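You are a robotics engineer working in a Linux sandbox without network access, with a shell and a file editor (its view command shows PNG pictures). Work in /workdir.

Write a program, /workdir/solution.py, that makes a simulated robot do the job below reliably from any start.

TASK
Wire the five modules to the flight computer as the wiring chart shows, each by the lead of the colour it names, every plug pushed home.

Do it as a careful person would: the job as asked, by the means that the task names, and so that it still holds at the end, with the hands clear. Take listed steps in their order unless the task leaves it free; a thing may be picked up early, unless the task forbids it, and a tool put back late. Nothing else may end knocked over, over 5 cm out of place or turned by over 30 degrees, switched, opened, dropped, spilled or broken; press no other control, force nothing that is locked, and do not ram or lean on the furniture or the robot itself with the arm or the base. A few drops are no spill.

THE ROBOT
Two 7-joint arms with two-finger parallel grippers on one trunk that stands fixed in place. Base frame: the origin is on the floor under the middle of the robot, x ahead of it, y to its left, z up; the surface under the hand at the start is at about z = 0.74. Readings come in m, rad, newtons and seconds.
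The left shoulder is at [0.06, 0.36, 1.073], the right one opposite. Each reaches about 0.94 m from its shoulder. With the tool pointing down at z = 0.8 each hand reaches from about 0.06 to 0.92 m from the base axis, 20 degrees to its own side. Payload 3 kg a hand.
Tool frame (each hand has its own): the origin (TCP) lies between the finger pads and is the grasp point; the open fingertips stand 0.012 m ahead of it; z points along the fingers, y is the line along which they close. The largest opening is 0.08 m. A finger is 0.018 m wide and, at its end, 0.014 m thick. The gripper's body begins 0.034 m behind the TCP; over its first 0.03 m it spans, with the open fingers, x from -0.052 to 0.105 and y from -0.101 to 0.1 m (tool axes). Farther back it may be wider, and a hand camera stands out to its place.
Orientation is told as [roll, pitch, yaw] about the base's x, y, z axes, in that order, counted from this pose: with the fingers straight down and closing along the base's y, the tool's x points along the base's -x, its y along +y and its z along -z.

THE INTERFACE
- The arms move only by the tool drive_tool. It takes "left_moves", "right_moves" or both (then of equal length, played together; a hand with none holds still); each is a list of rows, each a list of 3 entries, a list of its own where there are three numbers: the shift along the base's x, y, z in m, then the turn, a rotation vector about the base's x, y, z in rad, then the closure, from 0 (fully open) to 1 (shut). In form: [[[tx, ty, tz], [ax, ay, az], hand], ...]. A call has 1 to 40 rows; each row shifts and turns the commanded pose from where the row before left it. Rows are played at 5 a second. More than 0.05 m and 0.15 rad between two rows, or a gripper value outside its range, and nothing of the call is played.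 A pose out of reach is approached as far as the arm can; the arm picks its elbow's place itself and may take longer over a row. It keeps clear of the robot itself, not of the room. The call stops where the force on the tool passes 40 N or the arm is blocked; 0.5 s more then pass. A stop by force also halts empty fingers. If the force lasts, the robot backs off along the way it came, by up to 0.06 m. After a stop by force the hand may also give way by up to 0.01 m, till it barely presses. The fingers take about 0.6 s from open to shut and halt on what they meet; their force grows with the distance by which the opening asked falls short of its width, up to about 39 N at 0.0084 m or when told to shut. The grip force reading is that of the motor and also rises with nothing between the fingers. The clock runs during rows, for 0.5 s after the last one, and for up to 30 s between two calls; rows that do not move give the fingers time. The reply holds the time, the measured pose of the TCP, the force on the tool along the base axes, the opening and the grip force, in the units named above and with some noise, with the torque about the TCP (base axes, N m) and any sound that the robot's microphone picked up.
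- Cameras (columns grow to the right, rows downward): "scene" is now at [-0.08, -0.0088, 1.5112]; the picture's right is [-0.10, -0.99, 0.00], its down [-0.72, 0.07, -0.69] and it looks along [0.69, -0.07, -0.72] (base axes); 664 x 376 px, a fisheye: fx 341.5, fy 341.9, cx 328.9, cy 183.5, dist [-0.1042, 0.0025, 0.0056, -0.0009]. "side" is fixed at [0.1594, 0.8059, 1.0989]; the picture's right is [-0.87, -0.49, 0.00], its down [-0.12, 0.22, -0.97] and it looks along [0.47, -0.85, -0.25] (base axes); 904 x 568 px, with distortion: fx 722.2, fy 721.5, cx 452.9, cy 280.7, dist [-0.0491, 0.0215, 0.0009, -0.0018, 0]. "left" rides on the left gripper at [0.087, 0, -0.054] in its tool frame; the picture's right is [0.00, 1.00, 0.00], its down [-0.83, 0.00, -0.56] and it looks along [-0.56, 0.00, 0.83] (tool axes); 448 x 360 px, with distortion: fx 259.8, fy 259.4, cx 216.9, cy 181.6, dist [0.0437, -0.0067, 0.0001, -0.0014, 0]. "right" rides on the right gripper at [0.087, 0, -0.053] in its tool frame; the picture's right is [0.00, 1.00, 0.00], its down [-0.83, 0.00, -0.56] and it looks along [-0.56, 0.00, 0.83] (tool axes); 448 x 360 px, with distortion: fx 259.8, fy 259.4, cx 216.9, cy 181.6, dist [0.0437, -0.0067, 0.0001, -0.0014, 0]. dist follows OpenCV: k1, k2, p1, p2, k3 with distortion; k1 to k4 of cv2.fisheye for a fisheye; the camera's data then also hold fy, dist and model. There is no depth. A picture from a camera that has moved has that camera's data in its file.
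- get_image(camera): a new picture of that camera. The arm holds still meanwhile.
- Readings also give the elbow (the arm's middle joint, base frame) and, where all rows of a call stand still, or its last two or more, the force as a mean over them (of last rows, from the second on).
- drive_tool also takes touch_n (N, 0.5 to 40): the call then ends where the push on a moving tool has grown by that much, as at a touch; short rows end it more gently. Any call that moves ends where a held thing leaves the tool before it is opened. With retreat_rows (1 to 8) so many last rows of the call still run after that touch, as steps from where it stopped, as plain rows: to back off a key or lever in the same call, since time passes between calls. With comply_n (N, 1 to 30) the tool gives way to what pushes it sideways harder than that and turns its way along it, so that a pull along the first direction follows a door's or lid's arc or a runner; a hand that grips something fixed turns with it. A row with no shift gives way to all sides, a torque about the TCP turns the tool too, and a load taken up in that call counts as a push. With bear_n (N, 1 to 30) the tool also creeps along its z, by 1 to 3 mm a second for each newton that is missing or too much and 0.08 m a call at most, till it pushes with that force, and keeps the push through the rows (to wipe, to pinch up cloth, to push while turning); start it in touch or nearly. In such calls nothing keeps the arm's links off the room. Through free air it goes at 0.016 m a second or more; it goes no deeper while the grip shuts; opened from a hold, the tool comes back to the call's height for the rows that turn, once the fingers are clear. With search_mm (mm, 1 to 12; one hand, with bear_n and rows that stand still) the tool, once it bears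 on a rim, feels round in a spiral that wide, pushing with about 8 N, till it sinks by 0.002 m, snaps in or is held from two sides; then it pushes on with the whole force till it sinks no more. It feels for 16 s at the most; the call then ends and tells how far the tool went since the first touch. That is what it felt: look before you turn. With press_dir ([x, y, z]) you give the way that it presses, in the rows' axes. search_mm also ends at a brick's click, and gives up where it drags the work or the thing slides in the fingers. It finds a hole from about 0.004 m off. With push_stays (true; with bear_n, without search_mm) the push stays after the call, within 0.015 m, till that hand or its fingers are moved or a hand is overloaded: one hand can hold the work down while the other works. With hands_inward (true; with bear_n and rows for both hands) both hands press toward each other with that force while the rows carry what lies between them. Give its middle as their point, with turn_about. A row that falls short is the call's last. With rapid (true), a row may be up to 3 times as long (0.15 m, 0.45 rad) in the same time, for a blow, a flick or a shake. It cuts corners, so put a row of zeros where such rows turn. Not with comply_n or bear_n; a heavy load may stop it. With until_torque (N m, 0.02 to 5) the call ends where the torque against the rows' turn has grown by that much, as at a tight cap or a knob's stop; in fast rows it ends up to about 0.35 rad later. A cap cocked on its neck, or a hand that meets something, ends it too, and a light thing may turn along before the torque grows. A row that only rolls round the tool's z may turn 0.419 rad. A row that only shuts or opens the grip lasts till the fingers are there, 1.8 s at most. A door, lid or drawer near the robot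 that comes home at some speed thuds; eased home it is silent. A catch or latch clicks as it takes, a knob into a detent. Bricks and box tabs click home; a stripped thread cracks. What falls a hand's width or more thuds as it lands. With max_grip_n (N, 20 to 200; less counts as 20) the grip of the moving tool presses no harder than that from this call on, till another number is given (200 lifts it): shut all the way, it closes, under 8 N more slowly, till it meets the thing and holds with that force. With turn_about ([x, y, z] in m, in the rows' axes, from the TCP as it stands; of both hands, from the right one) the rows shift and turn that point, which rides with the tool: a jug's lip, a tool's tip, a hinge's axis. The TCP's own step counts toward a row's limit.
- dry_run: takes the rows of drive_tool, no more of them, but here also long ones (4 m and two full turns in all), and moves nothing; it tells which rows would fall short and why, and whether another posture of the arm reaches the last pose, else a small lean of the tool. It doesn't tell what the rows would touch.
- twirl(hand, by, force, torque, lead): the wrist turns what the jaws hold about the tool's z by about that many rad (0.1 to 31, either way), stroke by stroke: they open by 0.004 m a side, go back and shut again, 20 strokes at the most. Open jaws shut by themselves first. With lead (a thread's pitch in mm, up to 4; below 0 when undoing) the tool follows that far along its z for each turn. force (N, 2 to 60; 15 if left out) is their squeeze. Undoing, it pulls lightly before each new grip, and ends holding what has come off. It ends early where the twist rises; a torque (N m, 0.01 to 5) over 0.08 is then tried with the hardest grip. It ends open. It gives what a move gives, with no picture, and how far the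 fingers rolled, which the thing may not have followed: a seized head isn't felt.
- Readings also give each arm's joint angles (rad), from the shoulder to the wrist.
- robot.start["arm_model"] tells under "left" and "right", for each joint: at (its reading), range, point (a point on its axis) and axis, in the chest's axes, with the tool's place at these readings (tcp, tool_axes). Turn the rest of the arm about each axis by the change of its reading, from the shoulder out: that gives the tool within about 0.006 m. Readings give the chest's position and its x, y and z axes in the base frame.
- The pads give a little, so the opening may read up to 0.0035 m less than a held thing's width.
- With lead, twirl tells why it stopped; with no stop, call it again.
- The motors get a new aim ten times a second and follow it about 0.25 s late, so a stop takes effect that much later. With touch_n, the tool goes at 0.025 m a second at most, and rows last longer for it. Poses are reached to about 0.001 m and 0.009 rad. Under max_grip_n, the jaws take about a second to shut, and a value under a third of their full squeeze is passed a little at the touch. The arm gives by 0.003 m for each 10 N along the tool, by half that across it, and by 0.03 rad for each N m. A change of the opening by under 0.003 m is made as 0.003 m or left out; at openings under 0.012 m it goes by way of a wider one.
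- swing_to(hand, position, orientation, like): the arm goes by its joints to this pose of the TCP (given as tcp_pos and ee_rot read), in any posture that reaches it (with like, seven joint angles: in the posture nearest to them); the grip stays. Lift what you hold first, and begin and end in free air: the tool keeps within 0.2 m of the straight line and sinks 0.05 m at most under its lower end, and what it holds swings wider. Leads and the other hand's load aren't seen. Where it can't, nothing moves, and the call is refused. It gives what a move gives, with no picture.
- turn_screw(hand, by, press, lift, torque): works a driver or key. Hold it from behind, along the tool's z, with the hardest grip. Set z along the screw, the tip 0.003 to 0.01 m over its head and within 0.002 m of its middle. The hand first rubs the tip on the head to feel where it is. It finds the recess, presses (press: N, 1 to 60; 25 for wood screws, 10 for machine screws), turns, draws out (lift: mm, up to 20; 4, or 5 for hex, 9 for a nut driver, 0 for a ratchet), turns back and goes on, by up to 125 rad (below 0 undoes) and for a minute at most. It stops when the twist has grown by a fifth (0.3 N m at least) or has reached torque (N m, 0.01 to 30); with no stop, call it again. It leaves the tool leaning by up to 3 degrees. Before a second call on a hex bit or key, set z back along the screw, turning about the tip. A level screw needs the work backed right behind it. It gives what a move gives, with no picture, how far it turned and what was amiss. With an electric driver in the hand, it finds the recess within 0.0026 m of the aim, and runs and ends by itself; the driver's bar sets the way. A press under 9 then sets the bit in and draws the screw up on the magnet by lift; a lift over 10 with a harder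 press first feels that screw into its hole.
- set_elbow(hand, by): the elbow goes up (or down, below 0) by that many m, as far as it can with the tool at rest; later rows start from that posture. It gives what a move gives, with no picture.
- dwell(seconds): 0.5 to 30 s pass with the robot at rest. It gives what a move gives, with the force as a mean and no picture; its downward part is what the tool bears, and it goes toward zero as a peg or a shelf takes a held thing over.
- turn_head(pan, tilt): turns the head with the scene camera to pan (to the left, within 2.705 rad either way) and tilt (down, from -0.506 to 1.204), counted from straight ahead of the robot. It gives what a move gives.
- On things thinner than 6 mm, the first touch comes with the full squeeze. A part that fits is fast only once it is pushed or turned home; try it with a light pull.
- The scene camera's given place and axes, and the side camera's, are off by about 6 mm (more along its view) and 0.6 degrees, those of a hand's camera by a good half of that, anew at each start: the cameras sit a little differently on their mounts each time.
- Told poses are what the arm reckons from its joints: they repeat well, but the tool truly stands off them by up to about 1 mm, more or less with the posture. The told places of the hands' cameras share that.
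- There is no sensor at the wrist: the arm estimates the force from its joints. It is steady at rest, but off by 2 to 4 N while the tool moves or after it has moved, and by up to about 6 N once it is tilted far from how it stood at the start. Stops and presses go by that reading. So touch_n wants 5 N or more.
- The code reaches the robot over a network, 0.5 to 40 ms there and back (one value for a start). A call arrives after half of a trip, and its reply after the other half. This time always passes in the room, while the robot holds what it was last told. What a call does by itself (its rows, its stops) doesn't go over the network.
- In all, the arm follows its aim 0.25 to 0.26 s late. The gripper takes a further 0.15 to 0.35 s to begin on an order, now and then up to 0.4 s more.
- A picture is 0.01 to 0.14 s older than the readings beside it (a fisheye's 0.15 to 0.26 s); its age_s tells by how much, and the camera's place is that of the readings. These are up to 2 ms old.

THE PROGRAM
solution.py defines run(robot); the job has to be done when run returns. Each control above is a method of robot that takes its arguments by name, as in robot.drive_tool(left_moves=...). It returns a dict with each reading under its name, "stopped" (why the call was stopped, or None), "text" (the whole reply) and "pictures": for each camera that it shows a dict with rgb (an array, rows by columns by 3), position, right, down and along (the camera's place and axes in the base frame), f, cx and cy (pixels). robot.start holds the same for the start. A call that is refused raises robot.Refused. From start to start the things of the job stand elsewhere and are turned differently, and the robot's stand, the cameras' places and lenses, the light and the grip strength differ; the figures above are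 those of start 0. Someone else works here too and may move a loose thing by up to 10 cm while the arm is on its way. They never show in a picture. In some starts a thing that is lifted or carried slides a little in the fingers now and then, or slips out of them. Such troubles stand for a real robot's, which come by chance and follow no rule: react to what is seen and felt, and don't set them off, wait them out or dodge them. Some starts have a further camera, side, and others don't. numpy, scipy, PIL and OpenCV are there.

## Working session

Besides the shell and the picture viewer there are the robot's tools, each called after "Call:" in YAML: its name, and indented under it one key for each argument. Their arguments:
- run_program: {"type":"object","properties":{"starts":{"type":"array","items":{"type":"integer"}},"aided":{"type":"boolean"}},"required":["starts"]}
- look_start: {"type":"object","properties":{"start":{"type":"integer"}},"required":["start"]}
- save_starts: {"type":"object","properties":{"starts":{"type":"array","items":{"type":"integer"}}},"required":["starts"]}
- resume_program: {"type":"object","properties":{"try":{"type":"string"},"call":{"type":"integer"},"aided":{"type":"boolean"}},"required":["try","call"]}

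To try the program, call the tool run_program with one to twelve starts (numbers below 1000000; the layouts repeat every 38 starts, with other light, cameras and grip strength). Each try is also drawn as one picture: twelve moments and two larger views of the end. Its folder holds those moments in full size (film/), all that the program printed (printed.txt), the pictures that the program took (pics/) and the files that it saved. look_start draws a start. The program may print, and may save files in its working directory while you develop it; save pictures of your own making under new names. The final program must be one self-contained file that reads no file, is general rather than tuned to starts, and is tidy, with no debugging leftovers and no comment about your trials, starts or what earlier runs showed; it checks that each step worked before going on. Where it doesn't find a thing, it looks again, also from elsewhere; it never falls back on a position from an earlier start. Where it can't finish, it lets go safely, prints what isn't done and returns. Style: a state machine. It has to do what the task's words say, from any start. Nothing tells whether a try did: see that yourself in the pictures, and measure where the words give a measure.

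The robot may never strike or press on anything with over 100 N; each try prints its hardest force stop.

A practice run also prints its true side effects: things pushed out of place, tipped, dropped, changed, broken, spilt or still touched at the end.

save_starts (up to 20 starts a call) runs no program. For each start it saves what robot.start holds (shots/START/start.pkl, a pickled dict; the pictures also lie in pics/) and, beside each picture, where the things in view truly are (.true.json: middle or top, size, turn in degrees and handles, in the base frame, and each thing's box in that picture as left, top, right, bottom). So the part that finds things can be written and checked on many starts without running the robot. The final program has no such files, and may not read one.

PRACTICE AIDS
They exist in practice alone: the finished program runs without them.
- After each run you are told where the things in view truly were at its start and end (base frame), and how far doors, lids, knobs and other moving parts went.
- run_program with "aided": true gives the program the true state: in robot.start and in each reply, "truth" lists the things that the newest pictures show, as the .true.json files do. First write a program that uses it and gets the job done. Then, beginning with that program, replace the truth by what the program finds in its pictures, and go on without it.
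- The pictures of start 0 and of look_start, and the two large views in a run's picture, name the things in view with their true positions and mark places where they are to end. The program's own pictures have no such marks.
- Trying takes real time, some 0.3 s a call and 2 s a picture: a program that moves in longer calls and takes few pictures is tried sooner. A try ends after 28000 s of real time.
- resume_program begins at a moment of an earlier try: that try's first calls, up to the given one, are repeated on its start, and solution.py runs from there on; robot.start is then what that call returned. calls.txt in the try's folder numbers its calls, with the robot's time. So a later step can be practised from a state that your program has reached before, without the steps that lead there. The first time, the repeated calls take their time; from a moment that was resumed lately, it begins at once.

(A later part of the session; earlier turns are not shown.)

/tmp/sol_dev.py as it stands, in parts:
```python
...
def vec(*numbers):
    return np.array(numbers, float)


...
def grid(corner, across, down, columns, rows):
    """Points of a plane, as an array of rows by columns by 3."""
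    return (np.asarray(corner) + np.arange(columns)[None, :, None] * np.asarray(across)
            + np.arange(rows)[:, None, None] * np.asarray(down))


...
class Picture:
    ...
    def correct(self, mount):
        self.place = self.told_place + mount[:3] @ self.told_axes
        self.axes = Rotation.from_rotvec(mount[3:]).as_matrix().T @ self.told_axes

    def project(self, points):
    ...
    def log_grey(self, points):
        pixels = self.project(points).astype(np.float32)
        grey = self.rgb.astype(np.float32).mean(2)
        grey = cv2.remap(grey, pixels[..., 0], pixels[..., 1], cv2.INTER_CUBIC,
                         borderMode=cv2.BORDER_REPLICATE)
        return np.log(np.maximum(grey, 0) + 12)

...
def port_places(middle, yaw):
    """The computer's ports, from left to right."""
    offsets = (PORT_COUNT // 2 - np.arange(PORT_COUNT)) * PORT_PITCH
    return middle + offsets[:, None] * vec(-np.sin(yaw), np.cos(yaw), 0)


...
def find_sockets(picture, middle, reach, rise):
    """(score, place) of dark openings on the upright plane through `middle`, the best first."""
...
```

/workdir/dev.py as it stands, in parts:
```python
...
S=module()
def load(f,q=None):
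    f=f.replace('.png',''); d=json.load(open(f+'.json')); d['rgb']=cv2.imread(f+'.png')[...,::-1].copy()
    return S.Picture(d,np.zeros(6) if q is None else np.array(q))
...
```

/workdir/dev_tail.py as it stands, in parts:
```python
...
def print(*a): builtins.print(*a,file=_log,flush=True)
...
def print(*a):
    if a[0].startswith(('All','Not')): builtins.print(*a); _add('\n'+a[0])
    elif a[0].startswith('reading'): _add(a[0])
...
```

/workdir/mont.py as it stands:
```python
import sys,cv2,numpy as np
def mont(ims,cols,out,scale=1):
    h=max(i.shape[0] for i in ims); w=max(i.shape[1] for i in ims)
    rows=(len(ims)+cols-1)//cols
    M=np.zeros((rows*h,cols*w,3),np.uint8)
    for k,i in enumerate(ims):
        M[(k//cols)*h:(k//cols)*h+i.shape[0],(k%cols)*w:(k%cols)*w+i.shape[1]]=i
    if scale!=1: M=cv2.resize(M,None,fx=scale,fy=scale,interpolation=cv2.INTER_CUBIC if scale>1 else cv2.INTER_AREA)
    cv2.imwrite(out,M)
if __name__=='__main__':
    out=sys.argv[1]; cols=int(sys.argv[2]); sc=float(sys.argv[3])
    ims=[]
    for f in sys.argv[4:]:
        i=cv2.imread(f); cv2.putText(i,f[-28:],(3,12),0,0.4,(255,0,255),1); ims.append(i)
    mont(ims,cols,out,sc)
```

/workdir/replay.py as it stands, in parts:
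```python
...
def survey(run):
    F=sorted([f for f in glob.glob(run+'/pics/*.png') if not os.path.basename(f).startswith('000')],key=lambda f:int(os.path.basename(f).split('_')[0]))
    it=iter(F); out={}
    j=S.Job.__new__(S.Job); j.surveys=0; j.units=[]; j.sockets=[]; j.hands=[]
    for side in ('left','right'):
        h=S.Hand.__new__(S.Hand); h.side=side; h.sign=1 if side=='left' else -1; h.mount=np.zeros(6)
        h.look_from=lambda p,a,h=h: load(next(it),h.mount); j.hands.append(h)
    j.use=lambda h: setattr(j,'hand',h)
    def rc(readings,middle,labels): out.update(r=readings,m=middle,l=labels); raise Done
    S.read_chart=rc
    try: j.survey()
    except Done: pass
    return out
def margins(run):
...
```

```bash
cd /workdir && sed -n 1000,1445p solution.py
```

```text
                picture = hand.look_from(spot + vec(-0.085, 0, 0.07), (0, -0.35, 0))
                sightings += [(*found, hand) for found in find_sockets(picture, spot, 0.09, 0.002)]
        modules, module_labels = self.visit_modules(sightings)
        wiring = read_chart(readings, middle, module_labels)
        self.units = [Unit(middle, 0.226, 0.076)]
        for colour, (module, port) in wiring.items():
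            (place,) = modules[module].values()
            side = 1 if place[1] > middle[1] else -1
            self.sockets += [Socket(colour, False, side, ports[port]),
                             Socket(colour, True, side, modules[module], astray=True)]
            self.units.append(Unit(place, 0.058, 0.066))
        self.sockets.sort(key=lambda socket: socket.place[1])
        return self.look_over

    def visit_modules(self, sightings):
        """Looks closely at the five clearest sockets beside the computer; gives places and labels."""
        chosen = []
        for _, place, hand in sorted(sightings, key=lambda sighting: -sighting[0]):
            if all(abs(place[1] - other[1]) > 0.058 for other, _ in chosen):
                chosen.append((place, hand))
        if len(chosen) < MODULE_COUNT:
            raise Trouble("not all modules are in view")
        places, labels = [], []
        for place, hand in sorted(chosen[:MODULE_COUNT], key=lambda item: item[0][1]):
            self.use(hand)
            found = find_sockets(hand.look_from(place + vec(-0.065, 0, 0.056), (0, -0.35, 0)),
                                 place, 0.004, 0.003)
            if not found:
                raise Trouble("a module's socket is not clear to see")
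            places.append({hand.side: found[0][1]})
            labels.append(read_label(hand.look_from(place + vec(-0.05, 0, 0.126), (0, -0.1, 0)), place))
        return places, labels

    # -------- states: choosing a plug

    def look_over(self):
        """Maps the table, with more views while no plug is clear to see, and chooses the next plug."""
        popped = any("pop" in sound for hand in self.hands for sound in hand.heard)
        if popped or self.errands >= MOST_ERRANDS or all(socket.filled for socket in self.sockets):
            return self.check_all
        self.errands += 1
        self.rest(self.hand)
        self.use(self.hand)
        pictures = [hand.look() for hand in self.hands]
        for hand, shift in zip([self.hand] + self.hands, MAP_VIEWS):
            self.use(hand)
            pictures.append(hand.look_from(self.units[0].face + shift, (0, 0.25, 0)))
            self.table = TableMap([Sight(picture, self.units) for picture in pictures], self.units)
            errands = [errand for colour in LEADS for errand in self.errands_for(colour)]
            self.loose = [plug for plug, _ in errands if plug.score > 0.5]
            if self.loose:
                break
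        if not errands:
            return self.check_all
        (self.plug, self.socket), self.parking = self.choose(errands)
        self.socket.tries += 1
        return self.inspect

    def errands_for(self, colour):
        """Pairs the loose plugs of a lead with its empty sockets, left with left."""
        sockets = [socket for socket in self.sockets if socket.colour == colour]
        empty = [socket for socket in sockets if not socket.filled]
        known = [socket.place for socket in sockets if socket.filled]
        known += [decoy.centre for decoy in self.decoys if decoy.colour == colour]
        plugs = [plug for plug in self.table.plugs(colour) if plug.score > 0.2 and all(
            np.linalg.norm(plug.centre[:2] - place[:2]) > 0.035 for place in known)][:len(empty)]
        plugs = [plug for plug in plugs if plug.score > 0.5] or plugs[:1]
        if len(plugs) == 1 and len(empty) == 2:
            return [(plugs[0], empty[int(plugs[0].heading > 0)])]
        return list(zip(sorted(plugs, key=lambda plug: plug.centre[1]), empty))

    def choose(self, errands):
        """The next errand (plug, socket), and whether the plug is only to be laid aside.

        Each lead is first drawn out to its module's side, so that the leads part and are from then
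        on only pulled. Then one side is wired after the other: the computer, nearest plug first,
        and the modules, from the middle outward. No lead is laid over a loose plug: taking that
        one would pull the lead out again.
        """
        def waits(socket):
            return socket.on_module and any(other is self.partner(socket) for _, other in errands)

        def order(errand):
            plug, socket = errand
            last = socket.tries // 8 + (plug.score <= 0.5)
            if socket.astray:
                return False, last, 0, socket.side, -self.away(plug)
            resumed = socket is self.socket and not self.parking
            place = 1 + socket.side * socket.place[1] if socket.on_module else self.away(plug)
            return waits(socket), last, 2 - resumed, -socket.side, place

        def blockers(errand):
            return [other for other in errands if other is not errand and other[1].tries < 16
                    and self.hinders(other[0].centre, errand[1])]

        for plug, socket in errands:
            if not socket.on_module:
                overshoots = socket.side * (socket.place[1] - plug.centre[1]) > MOST_OVERSHOOT
                self.partner(socket).astray |= overshoots and self.partner(socket).tries < 6
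        errand = min(errands, key=order)
        if errand[1].astray:
            return errand, True
        errand = min(blockers(errand), key=order, default=errand)
        return errand, waits(errand[1]) or bool(blockers(errand))

    def inspect(self):
        """Looks at the plug from three sides and decides how to take it."""
        plug, socket = self.plug, self.socket
        self.use(max(self.hands, key=lambda hand: (
            hand.reaches(plug.centre + vec(0, 0, HIGH_GRIP)),
            hand.reaches(plug.centre + vec(0, 0, HIGH_GRIP), plug.angles) and hand in self.hands_for(socket),
            hand.sign * (plug.centre[1] + socket.place[1]))))
        sights = self.look_round(plug.centre, plug.heading)
        others = [other for other in self.loose if other is not plug
                  and np.linalg.norm(other.centre - plug.centre) < 0.06]
        self.plug = plug = fit_plug(sights, plug, socket.doubts)
        if plug.score < 0.4:
            self.decoys.append(plug)
            raise Trouble(f"the {plug.colour} plug is not where it seemed to be")
        others = [fit_plug(sights, other) for other in others]
        others += [Plug(other.colour, other.place - vec(BODY_LENGTH / 2, 0, 0), np.zeros(3))
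                   for other in self.sockets if other.filled and self.away(plug) < 0.09]
        self.clutter = np.vstack([find_clutter(sights, plug)] + [other.top() for other in others])
        socket.misses += 1
        if np.linalg.norm(plug.centre - socket.plug_place) > 0.005:
            socket.plug_place, socket.misses, socket.failed_grips = plug.centre, 0, []
        return self.decide

    def decide(self):
        """Takes the plug if the fingers fit round it; what has left it unmoved is not repeated."""
        plug, socket, misses = self.plug, self.socket, self.socket.misses
        if np.linalg.norm(plug.point(BODY_LENGTH / 2) - socket.place) < 0.009 and socket.pushes < 4:
            return self.push_again
        if not any(possible_grips(plug, self.units, self.hand)):
            return self.drag if misses % 2 else self.rake
        if plug.on_side and socket.laid_out and not self.parking:
            return self.take_cable
        self.grip = plan_grip(plug, self.units, self.hand, self.clutter, socket.failed_grips)
        if self.grip is None or self.grip.snag > (50 if misses % 2 else 8) or misses % 4 == 3:
            return self.drag
        socket.failed_grips.append(self.grip.along)
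        return self.pick_up

    # -------- states: making a plug free to take

    def rake(self):
        """Draws a plug away from the units with the closed fingertips behind it."""
        hand, plug = self.hand, self.plug
        edge = max(plug.point(along, across)[0] for along in (-0.014, 0.004)
                   for across in (-plug.section[0] / 2, plug.section[0] / 2))
        position, angles = vec(edge + 0.008, plug.point(-0.008)[1], TABLE + 0.0205), vec(0, -0.3, 0)
        if not keeps_clear(self.units, position, angles, 0.0, 0.001):
            return self.drag
        hand.travel(position + vec(0, 0, 0.03), angles, 0.0)
        if not hand.move(position, step=0.005, touch_n=6):
            raise Trouble("the fingers do not get in behind the plug")
        hand.shift(min(self.away(plug) - 0.072, -0.025), 0, 0, step=0.005, touch_n=10)
        hand.shift(0.005, 0, 0.04)
        return self.look_over

    def drag(self):
        """Presses lightly on a plug's top and slides it off the units or out of the clutter."""
        hand, plug = self.hand, self.plug
        way = vec(-1, 0, 0)
        if self.away(plug) > 0.07:
            way = turn((0, 0, plug.heading + (0, np.pi, 1, -1)[self.socket.tries % 4]))[:, 0]
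            way *= -1 if self.strains(plug.centre + 0.045 * way) else 1
            way[0] = min(way[0], 0) if self.away(plug) < 0.15 else max(way[0], 0)
        spot = plug.point(-0.003) - 0.005 * way + vec(0, 0, plug.section[1] / 2 + FINGER_REACH)
        spot[0] = min(spot[0], self.face - 0.012)
        pitch = 0 if keeps_clear(self.units, spot, (0, 0, 0), 0.0) else -0.3
        hand.travel(spot + vec(0, 0, 0.02), (0, pitch, 0), 0.0)
        if hand.shift(0, 0, -0.026, step=0.002, touch_n=5):
            raise Trouble("the fingers miss the plug")
        hand.move(hand.position + 0.045 * way, step=0.003, bear_n=6, press_dir=[0, 0, -1])
        hand.shift(0, 0, 0.04)
        return self.look_over

    # -------- states: turning over a plug that lies on its side

    def take_cable(self):
        """Takes the plug's cable a hand's length behind it, clear of other leads."""
        plug, table = self.plug, self.table
        self.socket.laid_out, self.socket.doubts = False, 0
        points = table.points[cv2.blur(table.layers[plug.colour], (3, 3)) > 0.4]
        off = abs(np.linalg.norm(points - plug.centre, axis=1) - DANGLE_LENGTH)
        fit = (off < 0.04) & (points[:, 0] < self.face - 0.06)
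        if not fit.any():
            raise Trouble(f"the {plug.colour} cable is not in view")
        spot = points[fit][np.argmax(np.minimum(table.room(plug.colour, points[fit]), 0.03) - 0.2 * off[fit])]
        cables = find_cables(self.look_round(spot, plug.heading), spot)
        self.grip = plan_cable_grip(plug, self.units, self.hand, cables)
        if self.grip is None:
            raise Trouble(f"the {plug.colour} cable does not lie free")
        self.take(self.grip, least=0.0012)
        return self.dangle

    def dangle(self):
        """Lets the plug hang by its cable and lays it down sideways, so that it lands on its broad face.

        The cable is let go while it still hangs: pressed flat, it would spring up over a finger.
        """
        hand, grip, axes = self.hand, self.grip, turn(self.grip.angles)
        low = np.r_[grip.position[:2], TABLE + 0.06] + 0.02 * axes[:, 0]
        high = low + vec(0, 0, np.linalg.norm(self.plug.centre - grip.position) - 0.025)

        def has_room(sweep):
            return (keeps_clear(self.units, low + sweep, grip.angles, 0.03),
                    self.table.at((low + sweep)[None], self.table.rim)[0] > 0.02)

        aside = (-0.08, 0.08, 0.08, -0.08)[self.socket.dangles % 4] * axes[:, 1]
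        sweep = max(aside, -aside, key=has_room)
        self.socket.dangles += 1
        if hand.move(high, step=0.005, touch_n=7):
            hand.follow([], settle=10)
        rise = hand.position - low
        hand.follow([(low + rise * np.cos(arc) + sweep * np.sin(arc) ** 2, None)
                     for arc in np.linspace(0.3, np.pi / 2, 6)], step=0.005, touch_n=10)
        self.let_go(0.025)
        return self.look_over

    # -------- states: moving a plug

    def take(self, grip, least=0.003):
        """Brings the fingers down round the plug and shuts them."""
        hand = self.hand
        hand.travel(grip.position + turn(grip.angles) @ vec(0, 0, 0.03), grip.angles, grip.opening)
        if not hand.move(grip.position, step=0.005, touch_n=8):
            raise Trouble("the fingers meet something beside the plug")
        hand.move(grip.position, grip.angles)
        hand.grip(0.0)
        if hand.opening < least:
            raise Trouble("the fingers shut on nothing")

    def pick_up(self):
        """Takes the plug and slides it out from under any cable that crosses it."""
        hand, plug, grip = self.hand, self.plug, self.grip
        self.take(grip)
        self.way_out = self.put_down
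        along, aside, up = ((self.clutter - plug.centre) @ turn((0, *plug.angles[1:]))).T
        over = along[(abs(aside) < 0.004) & (up > 0.003) & (along < 0.028)]
        if len(over) > 4:
            ahead = over.mean() < grip.along and not self.strains(plug.point(0.04))
            way = (plug.point(0.04) - plug.centre) * (1 if ahead else -1)
            hand.shift(way[0] if self.away(plug) > 0.15 else min(way[0], 0), way[1], 0.002,
                       step=0.005, touch_n=10)
        excess = hand.opening - plug.kind.width
        self.socket.doubts += int(grip.square and excess < -0.0014)
        sound = grip.square and grip.snag < 4 and -0.0014 <= excess < 0.001
        if sound and not self.parking and hand in self.hands_for(self.socket):
            return self.bring_near
        return self.put_down

    def carry(self, position, angles):
        """Takes the held plug gently over the other leads to a place above the table."""
        hand = self.hand
        first, last = np.r_[hand.position[:2], CARRY_HEIGHT], np.r_[position[:2], CARRY_HEIGHT]
        poses = [(first, None), ((first + last) / 2, angles), (last, None)]
        if not hand.follow(poses, step=0.005, touch_n=10) or hand.opening < 0.003:
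            raise Trouble("the plug was held back or slipped out")

    def bring_near(self):
        """Carries the plug to a place before its socket and checks its colour."""
        hand = self.hand
        self.carry(self.socket.places[hand.side] - vec(0.085, 0, 0), (0, 0, 0))
        axes = turn(hand.angles)
        seen = colour_at(Sight(hand.look(), []), hand.position + axes @ self.grip.offset, axes)
        if (seen or "white") != self.plug.colour:
            raise Trouble(f"the plug in the fingers is not {self.plug.colour}")
        return self.push_home

    def push_home(self):
        """Sets the nose into the socket, feeling for it if need be, and pushes till it snaps."""
        hand, nose = self.hand, self.plug.kind.nose[0]
        home = self.socket.places[hand.side] + vec(-BODY_LENGTH / 2, 0, 0.001) - self.grip.offset
        before = home - vec(nose + 0.006, 0, 0)
        poses = [(before + vec(0, 0, 0.02), (0, 0, 0)), (before, None)]
        if not hand.follow(poses, step=0.005, touch_n=10):
            raise Trouble("something is in the way before the socket")
        hand.move(before, (0, 0, 0))
        sounds = len(hand.heard)

        def snapped():
            return any("snap" in sound for sound in hand.heard[sounds:])

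        def entered():
            return hand.position[0] - home[0] + nose

        hand.move(home + vec(0.01, 0, 0), step=0.002, touch_n=10)
        for _ in range(2):
            if not snapped() and -0.002 < entered() < 0.003:
                hand.follow([], settle=5, bear_n=14, search_mm=4, press_dir=[1, 0, 0])
            if entered() > 0.002 and hand.opening > 0.003:
                hand.shift(0.008 if snapped() else 0.012, 0, 0, step=0.002, touch_n=PUSH)
            if snapped():
                self.socket.filled, self.partner(self.socket).astray = True, False
                for socket in self.sockets:
                    socket.pushes = 0
                self.let_go(back=0.004)
                return self.look_over
        self.socket.doubts += int(entered() < 0.002)
        hand.move(before - vec(0.02, 0, 0), step=0.005, touch_n=30)
        raise Trouble(f"the {self.plug.colour} plug did not go home")

    def let_go(self, gap=0.007, back=0.0):
        """Opens the fingers a little and draws them back and up."""
        hand, self.way_out = self.hand, None
        hand.grip(min(hand.opening + gap, FULL_OPENING))
        hand.follow([(hand.position + turn(hand.angles) @ vec(-back, 0, up), None) for up in (0, 0.035)],
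                    step=0.01)

    def anchor(self):
        """Where the held plug's lead comes from, and how far it reaches when laid out without slack."""
        partner = self.partner(self.socket)
        if partner.filled:
            return partner.place - vec(0.06, 0, 0), LEAD_LENGTH - 0.12
        ends = [plug.centre for plug in self.loose if plug.colour == self.plug.colour
                and np.linalg.norm(plug.centre - self.plug.centre) > 0.02]
        return (ends + [self.plug.point(0.04 - LEAD_LENGTH)])[0], LEAD_LENGTH - 0.04

    def lane_cost(self, points):
        """Favours the far end of the table on the plug's side; its lanes are filled from the front."""
        side = self.socket.side
        drawn = [not socket.astray for socket in self.sockets if socket.on_module and socket.side == side]
        lane = np.linspace(*LANES, len(drawn))[sum(drawn)]
        return abs(points - self.units[0].face - vec(-lane, side * LANE_END, 0)) @ (1, 0.4, 0)

    def regrip_cost(self, points):
        """Favours places near the plug's socket, with its lead drawn out, where it can be taken squarely."""
        socket, (anchor, reach) = self.socket, self.anchor()
        away, y, partner = self.face - points[:, 0], points[:, 1], self.partner(socket)
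        beyond = np.linalg.norm(points[:, :2] - anchor[:2], axis=1) - reach
        cost = abs(away - 0.14) + (away < 0.125) + 0.3 * abs(y - socket.place[1])
        cost += 1.5 * np.maximum(-beyond, partner.filled * beyond) + partner.filled * (beyond > 0.025)
        cost += (y - anchor[1]) * (socket.place[1] - partner.place[1]) < 0
        if self.plug.on_side:
            behind = points + DANGLE_LENGTH * (anchor - points) / (beyond + reach)[:, None]
            cost -= 8 * np.minimum(self.table.room(socket.colour, behind), 0.028)
        for other in self.sockets:
            if not other.filled and other is not socket and self.parking:
                cost += 0.5 * self.hinders(points + vec(0.015, 0, 0), other)
        return cost

    def free_spot(self):
        """The best free place of the table for the held plug."""
        socket, table = self.socket, self.table
        points = table.points[::4, ::4].reshape(-1, 3)
        cost = self.lane_cost(points) if socket.astray else self.regrip_cost(points)
        cost += table.at(points, table.rim) < 0.045
        cost -= 6 * np.minimum(table.room(socket.colour, points), 0.028)
        cost += 0.3 * (np.linalg.norm(points - self.plug.centre, axis=1) < 0.03)
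        for plug in self.loose:
            if np.linalg.norm(plug.centre - self.plug.centre) > 0.012:
                cost += 0.3 * (np.linalg.norm(points - plug.centre, axis=1) < 0.055)
        for point in points[np.argsort(cost)]:
            beyond = point + vec(0.025, 0, 0)
            if self.hand.reaches(beyond) and any(hand.reaches(beyond) for hand in self.hands_for(socket)):
                return point
        raise Trouble("there is no place within reach to lay the plug")

    def put_down(self):
        """Takes the held plug to a free place, its lead trailing: a lead that is pushed rears up."""
        self.way_out = self.set_down
        spot, grip = self.free_spot(), self.grip
        x, y, _ = spot - self.anchor()[0]
        swing = wrap(np.clip(np.arctan2(y, x), -1.6, 1.6) - self.plug.heading)
        for share in np.linspace(1, 0, 8):
            angles = vec(0, grip.tilt, grip.angles[2] + share * swing)
            if self.hand.reaches(spot - turn(angles) @ grip.offset, angles):
                break
        self.carry(spot - turn(angles) @ grip.offset, angles)
        self.socket.laid_out, self.socket.astray = True, False
        return self.set_down

    def set_down(self):
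        """Lowers the held plug to the table and lets go."""
        hand, self.way_out = self.hand, None
        height = TABLE + self.plug.section[1] / 2 - (turn(hand.angles) @ self.grip.offset)[2]
        for _ in range(2):
            if hand.move(np.r_[hand.position[:2], height], step=0.005, touch_n=7):
                break
        self.let_go()
        return self.look_over

    # -------- states: troubles, checks and the end

    def recover(self):
        """After any trouble: lays down what is held, lifts the hand and looks again."""
        if self.way_out and self.hand.opening > 0.003:
            return self.way_out
        self.let_go()
        if self.troubles >= MOST_TROUBLES or (not self.sockets and self.surveys > 5):
            return self.finish
        return self.look_over if self.sockets else self.survey

    def check_all(self):
        """Looks at every socket; a plug that stands off or askew is pushed again, a missing one sought."""
        self.checks += 1
        self.decoys, faults = [], []
        for hand in self.hands:
            hand.heard = []
        for socket in self.sockets:
            self.use(max(self.hands_for(socket), key=lambda hand: hand.sign * socket.place[1]))
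            hand, place = self.hand, socket.places[self.hand.side]
            side = hand.sign * (1 if self.checks % 2 else -1)
            picture = hand.look_from(vec(place[0] - 0.03, place[1] + 0.05 * side, CRUISE_HEIGHT + 0.01),
                                     (0, 0, side * np.pi / 2))
            plug, gap = fit_seated_plug(Sight(picture, []), socket.colour, place)
            fault = max(gap / (0.0024 if socket.pushes else 0.0014),
                        abs(plug.heading) / (0.08 * (1 + socket.pushes)))
            socket.filled = fault < 1 and plug.score > (0.3 if socket.pushes else 0.4)
            if plug.score > 0.3 and gap < plug.kind.nose[0] and not socket.filled:
                faults.append((fault, plug, socket))
        if self.checks >= MOST_CHECKS or all(socket.filled for socket in self.sockets):
            return self.finish
        if not faults:
            return self.look_over if self.errands < MOST_ERRANDS else self.finish
        _, self.plug, self.socket = max(faults, key=lambda fault: fault[0])
        return self.push_again

    def push_again(self):
        """Takes a plug that sits in its socket but is not home and pushes it; failing that, draws it out."""
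        plug, socket, offset = self.plug, self.socket, vec(0, 0, -HIGH_GRIP)
        self.use(max(self.hands_for(socket), key=lambda hand: hand.sign * socket.place[1]))
        hand, socket.pushes = self.hand, socket.pushes + 1
        in_line = np.r_[plug.centre[0], socket.places[hand.side][1:]] - offset
        self.grip = Grip(in_line, np.zeros(3), 0.034, offset)
        if abs(plug.heading) > 0.3 or socket.pushes % 2 == 0:
            self.grip = Grip(plug.centre - offset, vec(0, 0, plug.heading), plug.kind.width + 0.006, offset)
        self.take(self.grip)
        hand.move(in_line, (0, 0, 0), step=0.002, touch_n=15)
        if socket.pushes > 2:
            socket.pushes, self.parking = 0, False
            hand.shift(-0.03, 0, 0, step=0.005, touch_n=30)
            return self.put_down
        hand.shift(0.012, 0, 0, step=0.002, touch_n=PUSH)
        self.let_go(back=0.004)
        return self.check_all

    def finish(self):
        for hand in self.hands:
            self.rest(hand)


def run(robot):
    Job(robot).run()
```

View /workdir/v/lab89.png

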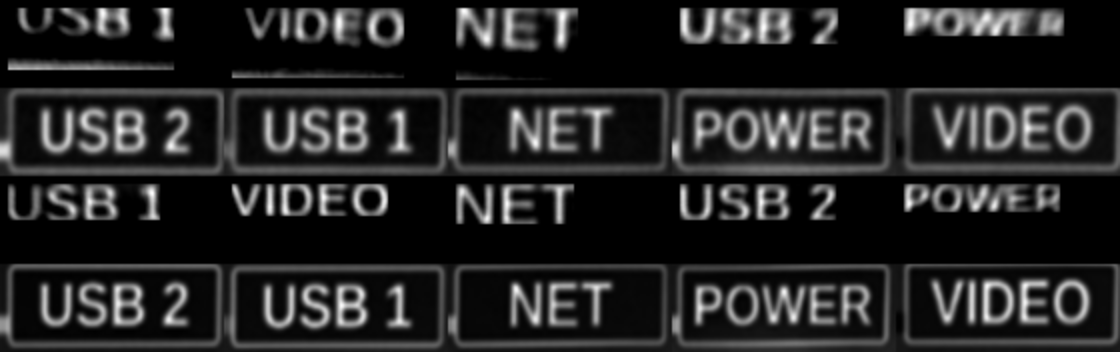

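```bash
cd /workdir && d=$(ls -d runs/055_*89*) && ls $d $d/pics | head -40 && sed -n 1,40p $d/calls.txt | cut -c1-220; cat dev.py | head -60; cat lg.sh; cat hist.py
```

```text
runs/055_start89:
calls.txt
film
film.png
pics
printed.txt
solution.py

runs/055_start89/pics:
000_left.json
000_left.png
000_right.json
000_right.png
000_scene.json
000_scene.png
000_side.json
000_side.png
003_left.json
003_left.png
006_left.json
006_left.png
008_left.json
008_left.png
011_left.json
011_left.png
013_left.json
013_left.png
016_left.json
016_left.png
018_left.json
018_left.png
021_left.json
021_left.png
025_left.json
025_left.png
027_left.json
027_left.png
030_left.json
030_left.png
032_left.json
1 2.6 s drive_tool
2 4.7 s drive_tool
3 4.7 s get_image
4 7.2 s drive_tool
5 7.2 s get_image
6 9.8 s drive_tool
7 9.8 s get_image
8 12.3 s drive_tool
9 12.3 s get_image
10 14.8 s drive_tool
11 14.8 s get_image
12 17.3 s drive_tool
13 17.3 s get_image
14 19.4 s drive_tool
15 19.4 s get_image
16 20.1 s drive_tool
17 21.9 s drive_tool
18 21.9 s get_image
19 22.6 s drive_tool
20 24.1 s drive_tool
21 24.1 s get_image
22 26.8 s drive_tool
23 26.8 s get_image
24 28.7 s drive_tool
25 28.7 s get_image
26 30.6 s drive_tool
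27 30.6 s get_image
28 33.1 s drive_tool
29 35.8 s swing_to
30 38.9 s drive_tool
31 38.9 s get_image
32 41.2 s drive_tool
33 41.2 s get_image
34 43.5 s drive_tool
35 43.6 s get_image
36 45.9 s drive_tool
37 45.9 s get_image
38 48.2 s drive_tool
39 48.2 s get_image
40 50.3 s drive_tool
import json,glob,cv2,numpy as np,sys,types,pickle,time
from mont import mont
def module(parts='abcde'):
    src=''.join(open(f).read() for f in sorted(glob.glob('/workdir/src/*.py')) if f.split('/')[-1][0] in parts)
    m=types.ModuleType('sol'); sys.modules['sol']=m; open('/tmp/sol_dev.py','w').write(src); exec(compile(src,'/tmp/sol_dev.py','exec'),m.__dict__); return m
S=module()
def load(f,q=None):
    f=f.replace('.png',''); d=json.load(open(f+'.json')); d['rgb']=cv2.imread(f+'.png')[...,::-1].copy()
    return S.Picture(d,np.zeros(6) if q is None else np.array(q))
def data(run):
    info,log=pickle.load(open(glob.glob(f'/workdir/runs/{run}/data.pkl')[0],'rb'))
    for x in log: x['p']=S.Picture(x['pic'],info[x['side']]['mount'] if x['side'] in info else np.zeros(6))
    return info,log
def bgr(x): return np.ascontiguousarray(x[...,::-1])
STARTS=(2,3,7,11,15,16,20,26)
def units(m): return [S.Unit(m.copy(),.226,.076)]+[S.Unit(m+S.vec(0,d,0),.058,.066) for d in(.3,.19,-.19,-.29,-.39)]
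def tplugs(truth,col):
    ld=[x for x in truth if x['name']==col+' lead']; out=[]
    for t in truth:
        if t['name']==col+' plug':
            c=np.array(t['centre']); h=np.radians(t['yaw']+90)
            if ld:
                e=min(np.array(ld[0]['corners']),key=lambda e:np.linalg.norm(e-c)); d=c-e; h2=np.arctan2(d[1],d[0])
                if abs(S.wrap(h-h2))>.2: h=h2
            out.append((c,h,t))
    return out
PAL=dict(white=(255,255,255),green=(0,255,0),yellow=(0,255,255),blue=(255,90,0),red=(0,0,255))
def paint(layers): return np.uint8(np.clip(sum(layers[c][...,None]*np.array(PAL[c]) for c in PAL),0,255))
def data2(run):
    info,log=pickle.load(open(f'/workdir/runs/{run}/data2.pkl','rb'))
    info['U']=[S.Unit(*u) for u in info['units']]
    for x in log:
        x['pic']['rgb']=cv2.imdecode(x['pic']['rgb'],1); x['p']=S.Picture(x['pic'],info['mount'][x['side']])
    return info,log
def after(log,n,tag,k=3): return [x for x in log if x['n']>n and x['tag']==tag][:k]
def crop(x,c,w=150,h=120,f=2):
    u,v=x['p'].project(np.array(c)); return cv2.resize(cv2.getRectSubPix(bgr(x['p'].rgb),(w,h),(float(u),float(v))),None,fx=f,fy=f,interpolation=cv2.INTER_CUBIC)
def topview(info,xs,step=.001):
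    face=info['U'][0].face
    pts=S.grid(S.vec(face[0]+.03,face[1]+.55,S.TABLE+.005),(0,-step,0),(-step,0,0),int(1.1/step),int(.34/step))
    W=[x['p'].sample(pts,x['p'].clear)/np.linalg.norm(pts-x['p'].place,axis=2)**30 for x in xs]
    k=np.argmax(W,0); I=np.array([x['p'].sample(pts,bgr(x['p'].rgb)) for x in xs])
    return np.take_along_axis(I,k[None,...,None],0)[0]
#!/bin/bash
# lg.sh RUN [from to]
sed -E 's/<(T|S[a-z]*)\([^)]*\)>//g; s/< ?(T|Ssank)? ?snap\([^)]*\)>/SNAP/g; s/<Tz[0-9.]*>//g; s/ ~//g; s/ +/ /g' /workdir/runs/$1/log.txt | awk -v a=${2:-0} -v b=${3:-9999} '{n=substr($1,2)+0} n>=a&&n<=b' | cut -c1-${4:-140}
import sys
from dev import *
run=sys.argv[1]; lo,hi=int(sys.argv[2]),int(sys.argv[3]); y0,y1=(int(sys.argv[4]),int(sys.argv[5])) if len(sys.argv)>4 else (550,-550)
f=float(sys.argv[6]) if len(sys.argv)>6 else .6
info,log=data2(run); L=[x for x in log if x['tag']=='look_over']; I=[]
for i in range(0,len(L)-2,3):
    if lo<=L[i]['n']<=hi:
        t=topview(info,L[i:i+3])[:,550-y0:550-y1].copy(); t=cv2.resize(t,None,fx=f,fy=f,interpolation=cv2.INTER_AREA); cv2.putText(t,str(L[i]['n']),(3,t.shape[0]-6),0,.5,(0,0,0),2); I.append(t)
N=max(1,1350//I[0].shape[1])
while len(I)%N: I.append(I[0]*0)
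cv2.imwrite('/tmp/a.png',np.vstack([np.hstack(I[i:i+N]) for i in range(0,len(I),N)]))
```

```bash
cd /workdir && cat > t9.py <<'EOF'
from dev import *
d=glob.glob('runs/055_*89*')[0]
F=sorted([f for f in glob.glob(d+'/pics/*.png') if not f.split('/')[-1].startswith('000')],key=lambda f:int(f.split('/')[-1].split('_')[0]))
for f in F[:24]:
    j=json.load(open(f.replace('.png','.json'))); print(f.split('/')[-1],np.round(j['position'],4),j.get('age_s'))
I=[cv2.imread(f) for f in (F[6],F[7],F[8],F[17],F[18],F[19])]
cv2.imwrite('v/p89.png',np.vstack([np.hstack(I[:3]),np.hstack(I[3:])]))
EOF
python3 t9.py
```

```text
003_left.png [ 0.3989 -0.      0.9102] 0.047
006_left.png [ 0.4365 -0.0431  1.0147] 0.035
008_left.png [ 0.4654 -0.0699  0.8844] 0.026
011_left.png [ 0.4488 -0.0336  0.8814] 0.041
013_left.png [0.4656 0.0426 0.8842] 0.056
016_left.png [0.4483 0.0083 0.8805] 0.037
018_left.png [ 0.4628 -0.054   0.8505] 0.053
021_left.png [0.4624 0.0263 0.8508] 0.044
025_left.png [ 0.4965 -0.0134  0.9446] 0.036
027_left.png [0.4483 0.2027 0.8665] 0.034
030_left.png [0.4487 0.3325 0.8658] 0.05
032_left.png [0.4486 0.4621 0.8658] 0.032
037_right.png [ 0.4319 -0.0487  1.0187] 0.023
040_right.png [ 0.46   -0.0738  0.8855] 0.038
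042_right.png [ 0.4448 -0.0396  0.8821] 0.03
044_right.png [0.461  0.0392 0.886 ] 0.035
047_right.png [0.4455 0.0027 0.8823] 0.05
049_right.png [ 0.4579 -0.0575  0.852 ] 0.032
052_right.png [0.458  0.0219 0.8524] 0.03
056_right.png [ 0.491  -0.0174  0.9461] 0.022
058_right.png [ 0.4495 -0.2361  0.8652] 0.043
061_right.png [ 0.4489 -0.3653  0.8637] 0.026
063_right.png [ 0.4495 -0.4956  0.8645] 0.042
065_right.png [ 0.4692 -0.4056  0.8505] 0.025
```

View /workdir/v/p89.png

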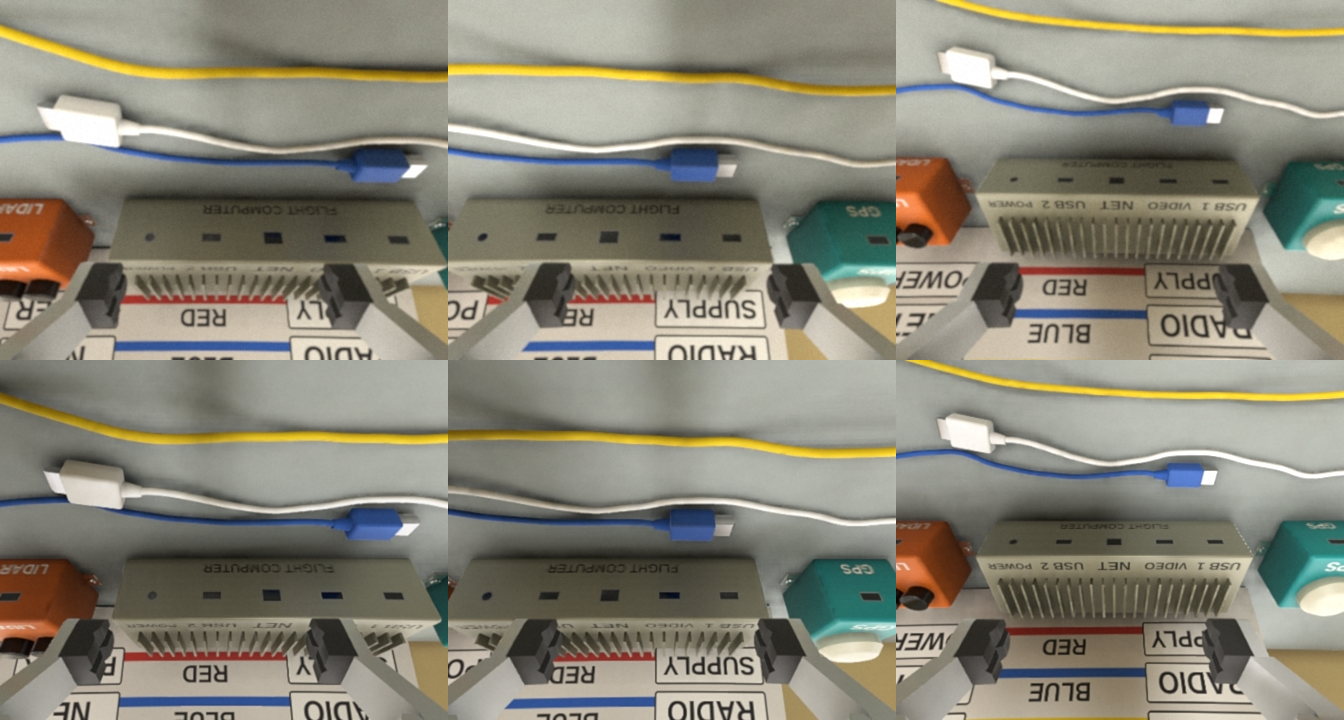

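```bash
cd /workdir && cat > t10.py <<'EOF'
from replay import *
import cv2
run=glob.glob('runs/055_*89*')[0]
raw=[]
old=S.read_label
def rl(picture,socket):
    step=.00045
    corner = S.vec(socket[0] + 0.0225, socket[1] + 0.0225, S.UNIT_TOP)
    g=picture.log_grey(S.grid(corner, (0, -step, 0), (-step, 0, 0), 101, 56))
    g=cv2.cvtColor(np.uint8(cv2.normalize(g,None,0,255,cv2.NORM_MINMAX)),cv2.COLOR_GRAY2BGR)
    g[9,:6]=g[44,:6]=(0,0,255); g[50,:6]=(0,255,0)
    raw.append(g); print(socket.round(4))
    return old(picture,socket)
S.read_label=rl
oc=S.calibrate
def cal(hand,p,m):
    r=oc(hand,p,m); print(hand.side,hand.mount.round(4),r); return r
S.calibrate=cal
survey(run)
cv2.imwrite('v/lab89b.png',cv2.resize(np.vstack([np.hstack(raw[i:i+5]) for i in (0,5,10)]),None,fx=2.5,fy=2.5))
EOF
python3 t10.py
```

```text
left [ 0.003  -0.0002 -0.0046  0.0048 -0.0297  0.0193] (array([ 0.63351023, -0.01745919,  0.77570852]), np.float64(-0.04134890098786456))
[0.6371 0.0705 0.7757]
[0.6353 0.0265 0.7757]
[ 0.6335 -0.0175  0.7757]
[ 0.6317 -0.0614  0.7757]
[ 0.6299 -0.1054  0.7757]
right [ 0.0034 -0.0009 -0.0034 -0.0025 -0.0017  0.0002] (array([ 0.63417158, -0.01512398,  0.77384907]), np.float64(-0.001959489070012801))
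[0.6343 0.0729 0.7738]
[0.6343 0.0289 0.7738]
[ 0.6342 -0.0151  0.7738]
[ 0.6341 -0.0591  0.7738]
[ 0.634  -0.1031  0.7738]
[ 0.6342 -0.4054  0.7741]
[ 0.6342 -0.3054  0.7738]
[ 0.6342 -0.2051  0.774 ]
[0.6335 0.1711 0.7741]
[0.6335 0.2807 0.7737]
```

View /workdir/v/lab89b.png

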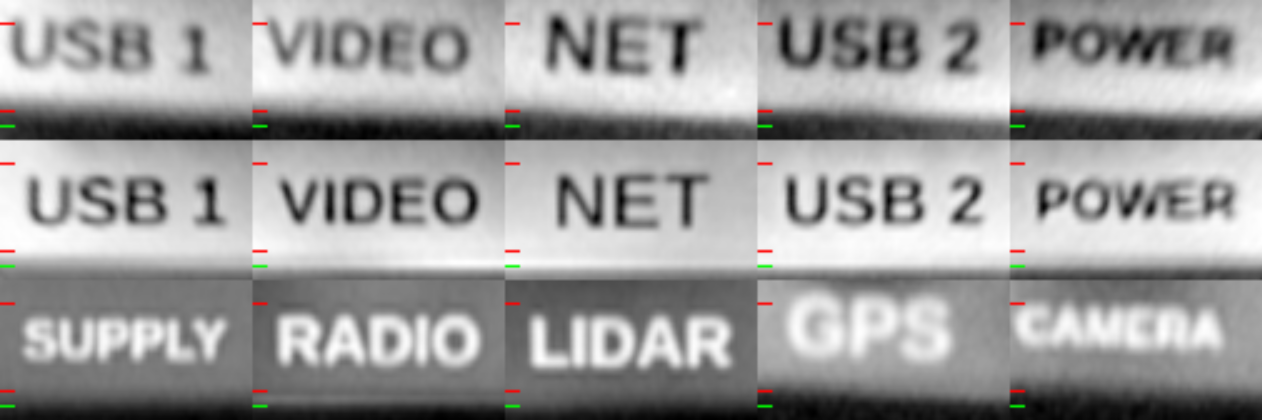

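```bash
cd /workdir && cat > cal3.py <<'EOF'
"""Caches the calibration inputs of saved runs and lists the results."""
from replay import *
def inputs(run):
    got=[]; oc=S.calibrate
    def cal(hand,p,m):
        r=oc(hand,p,m); got.append((hand.side,m.copy(),hand.mount.copy(),r)); return r
    S.calibrate=cal
    try: survey(run)
    except Exception as e: got.append(('err',str(e)))
    S.calibrate=oc
    return run,got
if __name__=='__main__':
    runs=sorted(sum((glob.glob(f'runs/{b}_*') for b in sys.argv[1:]),[]))
    R=Pool(8).map(inputs,runs); pickle.dump(R,open('/tmp/cal3.pkl','wb'))
    A=[]
    for run,got in R:
        if len(got)<2 or got[-1][0]=='err': print(run,got[-1:]); continue
        (_,m0,q0,(a,ya)),(_,_,q1,(b,yb))=got[:2]
        row=np.r_[(m0-b)*1e3,(a-b)*1e3,ya*1e3,yb*1e3,np.linalg.norm(q0[3:])*1e3,np.linalg.norm(q1[3:])*1e3]; A.append(row)
        if abs(row[3:6]).max()>1.5 or abs(row[6:8]).max()>8 or row[8:].max()>16: print(run,row.round(1))
    np.set_printoptions(suppress=True,linewidth=150)
    print(len(A)); print(np.percentile(A,[0,5,50,95,100],axis=0).round(1))
EOF
ls runs | cut -c1-3 | uniq -c | tr '\n' ' '; python3 -c "
import pickle; print(sorted({r[5:8] for r,_ in pickle.load(open('/tmp/margins.pkl','rb'))}))"
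```

```text
      1 003       1 004       1 005       1 006       1 007       1 008       4 009       1 010       1 011       1 012       1 013       1 014       1 015       1 016       1 017       8 018       2 019       8 020       1 021       1 022       1 023       1 024      10 025      12 026       1 027       1 028       1 029       1 030       1 031       1 032       1 033       1 034       1 035       1 036       1 037       1 038       1 039       1 040       1 041       4 042      12 043       1 044       1 045       1 046      12 047       1 048      12 049       1 050       1 051       1 052       1 053       8 054      12 055 ['043', '047', '049', '054', '055']
```

```bash
cd /workdir && time OMP_NUM_THREADS=1 python3 cal3.py 025 026 042 043 047 049 054 055
```

```text
runs/026_start5 [-4.6 -1.6  1.6  0.3 -1.8  0.4 -3.8 -1.8  4.7  4.9]
runs/042_start5 [-4.7 -1.9  1.5  0.2 -2.   0.2 -3.3  0.1  4.3  3.4]
runs/043_start24 [ 2.2 -0.9  0.1 -1.7 -0.9 -1.   1.6  6.4  5.6 10.7]
runs/043_start25 [  4.8   1.3   1.4   0.2   0.9   1.4  -4.5 -11.7   4.9  15.7]
runs/043_start5 [-5.  -1.8  1.6  0.1 -2.   0.2 -5.2  2.8  3.9  1.4]
runs/047_start45 [ 3.5 -1.1  3.1  0.8  0.1  0.6 -9.1  3.   7.2  3.9]
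runs/047_start74 [-6.   1.5 -4.1  0.1  0.8 -1.   8.9 -5.3  8.7  5.2]
runs/049_start64 [-3.6  0.3 -0.7 -0.1 -0.1  1.   5.7  0.6 17.9 11.1]
runs/055_start89 [  3.4   1.3   0.1  -0.7  -2.3   1.9 -41.3  -2.   35.7   3. ]
82
[[-10.   -5.6  -8.   -1.7  -2.3  -1.4 -41.3 -11.7   2.1   1.4]
 [ -6.3  -4.5  -4.   -1.2  -1.4  -0.9  -5.2  -5.3   2.7   2.1]
 [ -1.4  -0.8   0.1  -0.   -0.1   0.1  -0.8   0.1   6.6   6.5]
 [  6.4   2.9   3.9   1.1   1.1   0.7   5.3   5.3  11.9  10.6]
 [  8.1   5.5   6.5   1.3   1.5   1.9   8.9   7.9  35.7  15.7]]
real	1m22.009s
user	2m37.357s
sys	0m3.748s
```

```bash
cd /workdir && cat > cal4.py <<'EOF'
from replay import *
from scipy.optimize import least_squares
np.set_printoptions(suppress=True,linewidth=170,precision=2)
def pics(run,side):
    F=sorted([f for f in glob.glob(run+f'/pics/*_{side}.png') if not os.path.basename(f).startswith('000')],key=lambda f:int(os.path.basename(f).split('_')[0]))
    k=2 if side=='left' else 1
    return [load(f) for f in F[k:k+7]]
def show(run,side,middle,windows=(0.012,0.004)):
    pictures=pics(run,side)
    state = np.r_[np.zeros(6), middle, 0.0]
    for window in windows:
        sightings = []
        for n,picture in enumerate(pictures):
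            picture.correct(state[:6])
            for index, place in enumerate(S.port_places(state[6:9], state[9])):
                found = S.find_sockets(picture, place, window, window)
                if found and found[0][0] > 0.025:
                    sightings.append((picture, index, picture.project(found[0][1]),n,found[0][0],(found[0][1]-place)*1e3))
        def misfit(state):
            ports = S.port_places(state[6:9], state[9])
            for picture in pictures: picture.correct(state[:6])
            errors = [s[0].project(ports[s[1]]) - s[2] for s in sightings]
            return np.r_[np.ravel(errors) / 0.3, state[:6] / 0.008, (state[8] - S.SOCKET_HEIGHT) / 0.001]
        r = least_squares(misfit, state, x_scale=0.001, loss="soft_l1"); state=r.x
        e=misfit(state)[:-7].reshape(-1,2)*.3
        print(window,len(sightings),r.status,r.nfev,(state*1e3).round(1),np.median(abs(misfit(state))))
        for n in range(7): print(n,' '.join(f'[{s[1]} {s[4]:.3f} {x[0]:5.1f} {x[1]:5.1f}]' for s,x in zip(sightings,e) if s[3]==n))
if __name__=='__main__':
    R=dict(pickle.load(open('/tmp/cal3.pkl','rb')))
    run='runs/055_start89'; show(run,'left',R[run][0][1],(0.012,.004,.004))
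EOF
python3 cal4.py
```

```text
0.012 31 2 16 [  2.9  -0.2  -4.6   4.8 -29.5  19.4 633.5 -17.5 775.7 -41.5] 1.2172157708477016
0 [0 0.043   0.0  -0.0] [1 0.094  -0.1  -0.2] [2 0.088   0.2  -0.2] [3 0.116   0.2  -0.0] [4 0.100   0.0  -0.3]
1 [0 0.060  -0.2  -0.3] [1 0.112  -0.2  -0.2] [2 0.090  -0.0  -0.4] [3 0.084  -0.0  -0.2]
2 [0 0.115  -0.0  -0.1] [1 0.107   0.3   0.5] [2 0.093   0.3   1.2] [3 0.083   0.2   1.4] [4 0.054   0.0   1.7]
3 [1 0.126   0.2   0.8] [2 0.083   0.2   1.0] [3 0.082   0.2   1.3] [4 0.067  -0.1   1.3]
4 [2 0.117   0.2  -1.5] [3 0.078  -0.1  -1.2] [4 0.052  -0.5  -0.8]
5 [0 0.095  -0.6   0.8] [1 0.115   0.0   1.3] [2 0.094   0.4   1.4] [3 0.106   0.9   1.8] [4 0.095   1.3   2.0]
6 [0 0.062  -1.9  -0.6] [1 0.066  -2.0  -0.5] [2 0.065  -2.2  -0.7] [3 0.059  -2.4  -0.8] [4 0.056  -2.7  -1.0]
0.004 31 2 4 [  3.   -0.2  -4.6   4.8 -29.7  19.3 633.5 -17.5 775.7 -41.3] 1.2682225124000488
0 [0 0.043   0.0  -0.0] [1 0.093  -0.1  -0.2] [2 0.086   0.2  -0.2] [3 0.114   0.2  -0.0] [4 0.099   0.0  -0.3]
1 [0 0.060  -0.2  -0.3] [1 0.114  -0.2  -0.2] [2 0.092  -0.0  -0.4] [3 0.085  -0.0  -0.2]
2 [0 0.115  -0.0  -0.1] [1 0.103   0.3   0.5] [2 0.093   0.3   1.2] [3 0.085   0.2   1.4] [4 0.055   0.0   1.7]
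3 [1 0.127   0.2   0.8] [2 0.082   0.2   1.1] [3 0.082   0.2   1.3] [4 0.067  -0.1   1.3]
4 [2 0.115   0.2  -1.5] [3 0.078  -0.1  -1.2] [4 0.051  -0.5  -0.8]
5 [0 0.095  -0.6   0.8] [1 0.111   0.0   1.3] [2 0.094   0.4   1.4] [3 0.109   0.9   1.8] [4 0.098   1.3   2.0]
6 [0 0.061  -1.9  -0.6] [1 0.067  -2.0  -0.5] [2 0.065  -2.1  -0.7] [3 0.060  -2.4  -0.8] [4 0.056  -2.7  -1.0]
0.004 31 2 3 [  3.   -0.2  -4.6   4.8 -29.7  19.3 633.5 -17.5 775.7 -41.3] 1.2690785392272612
0 [0 0.043   0.0  -0.0] [1 0.093  -0.1  -0.2] [2 0.086   0.2  -0.2] [3 0.114   0.2  -0.0] [4 0.099   0.0  -0.3]
1 [0 0.060  -0.2  -0.3] [1 0.114  -0.2  -0.2] [2 0.092  -0.0  -0.4] [3 0.085  -0.0  -0.2]
2 [0 0.115  -0.0  -0.1] [1 0.103   0.3   0.5] [2 0.093   0.3   1.2] [3 0.085   0.2   1.4] [4 0.054   0.0   1.7]
3 [1 0.127   0.2   0.8] [2 0.083   0.2   1.1] [3 0.082   0.2   1.3] [4 0.067  -0.1   1.3]
4 [2 0.115   0.2  -1.5] [3 0.078  -0.1  -1.2] [4 0.051  -0.5  -0.8]
5 [0 0.095  -0.6   0.8] [1 0.111   0.0   1.3] [2 0.094   0.4   1.4] [3 0.109   0.9   1.8] [4 0.098   1.3   2.0]
6 [0 0.061  -1.9  -0.6] [1 0.067  -2.0  -0.5] [2 0.065  -2.1  -0.7] [3 0.060  -2.4  -0.8] [4 0.056  -2.7  -1.0]
```

```bash
cd /workdir && cat > cal5.py <<'EOF'
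"""Caches port sightings and module sightings (pixels) of saved runs."""
from replay import *
import copy
def slim(p):
    q=copy.copy(p); q.rgb=q.logs=q.clear=None; return q
def inputs(run):
    got={}; oc=S.calibrate; of=S.find_sockets
    def cal(hand,pictures,m):
        r=oc(hand,pictures,m); sg=[]
        for n,picture in enumerate(pictures):
            for index, place in enumerate(S.port_places(*r)):
                found = of(picture, place, .004, .004)
                if found and found[0][0] > 0.025: sg.append((n,index,picture.project(found[0][1])))
        got[hand.side]=dict(pics=[slim(p) for p in pictures],sg=sg,m0=m.copy(),mount=hand.mount.copy(),r=r,mods=[]); return r
    def fs(picture,place,reach,rise):
        f=of(picture,place,reach,rise)
        if (reach,rise)==(.004,.003) and f:
            side='left' if place[1]>got['right']['r'][0][1] else 'right'
            got[side]['mods'].append((slim(picture),picture.project(f[0][1]),f[0][1]))
        return f
    S.calibrate=cal; S.find_sockets=fs
    try: survey(run)
    finally: S.calibrate=oc; S.find_sockets=of
    return run,got
if __name__=='__main__':
    runs=sorted(sum((glob.glob(f'runs/{b}_*') for b in sys.argv[1:]),[]))
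    R=Pool(8).map(inputs,runs); pickle.dump(R,open('/tmp/cal5.pkl','wb'))
EOF
OMP_NUM_THREADS=1 python3 cal5.py 025 026 042 043 047 049 054 055; ls shots | tr '\n' ' '; ls shots/2 shots/2/*; python3 - <<'EOF'
import json,glob
f=glob.glob('/workdir/shots/2/**/*scene*.true.json',recursive=True)[0]
t=json.load(open(f)); t=t if isinstance(t,list) else t.get('things',t)
for x in t:
    if 'plug' not in x['name'] and 'lead' not in x['name']: print({k:x[k] for k in x if k!='box'})
EOF
```

```text
0 1 10 11 12 13 14 15 16 17 18 19 2 20 21 22 23 24 25 26 27 28 29 3 30 31 32 33 34 35 36 37 4 5 6 7 8 9 shots/2/start.pkl

shots/2:
pics
start.pkl

shots/2/pics:
000_left.json
000_left.png
000_left.true.json
000_right.json
000_right.png
000_right.true.json
000_scene.json
000_scene.png
000_scene.true.json
000_side.json
000_side.png
000_side.true.json
{'name': 'wiring chart', 'centre': [0.851, 0.04, 0.885], 'size': [0.42, 0.136, 0.29], 'yaw': -90.0, 'tilt': 0, 'foot_top_z': [0.74, 1.03]}
```

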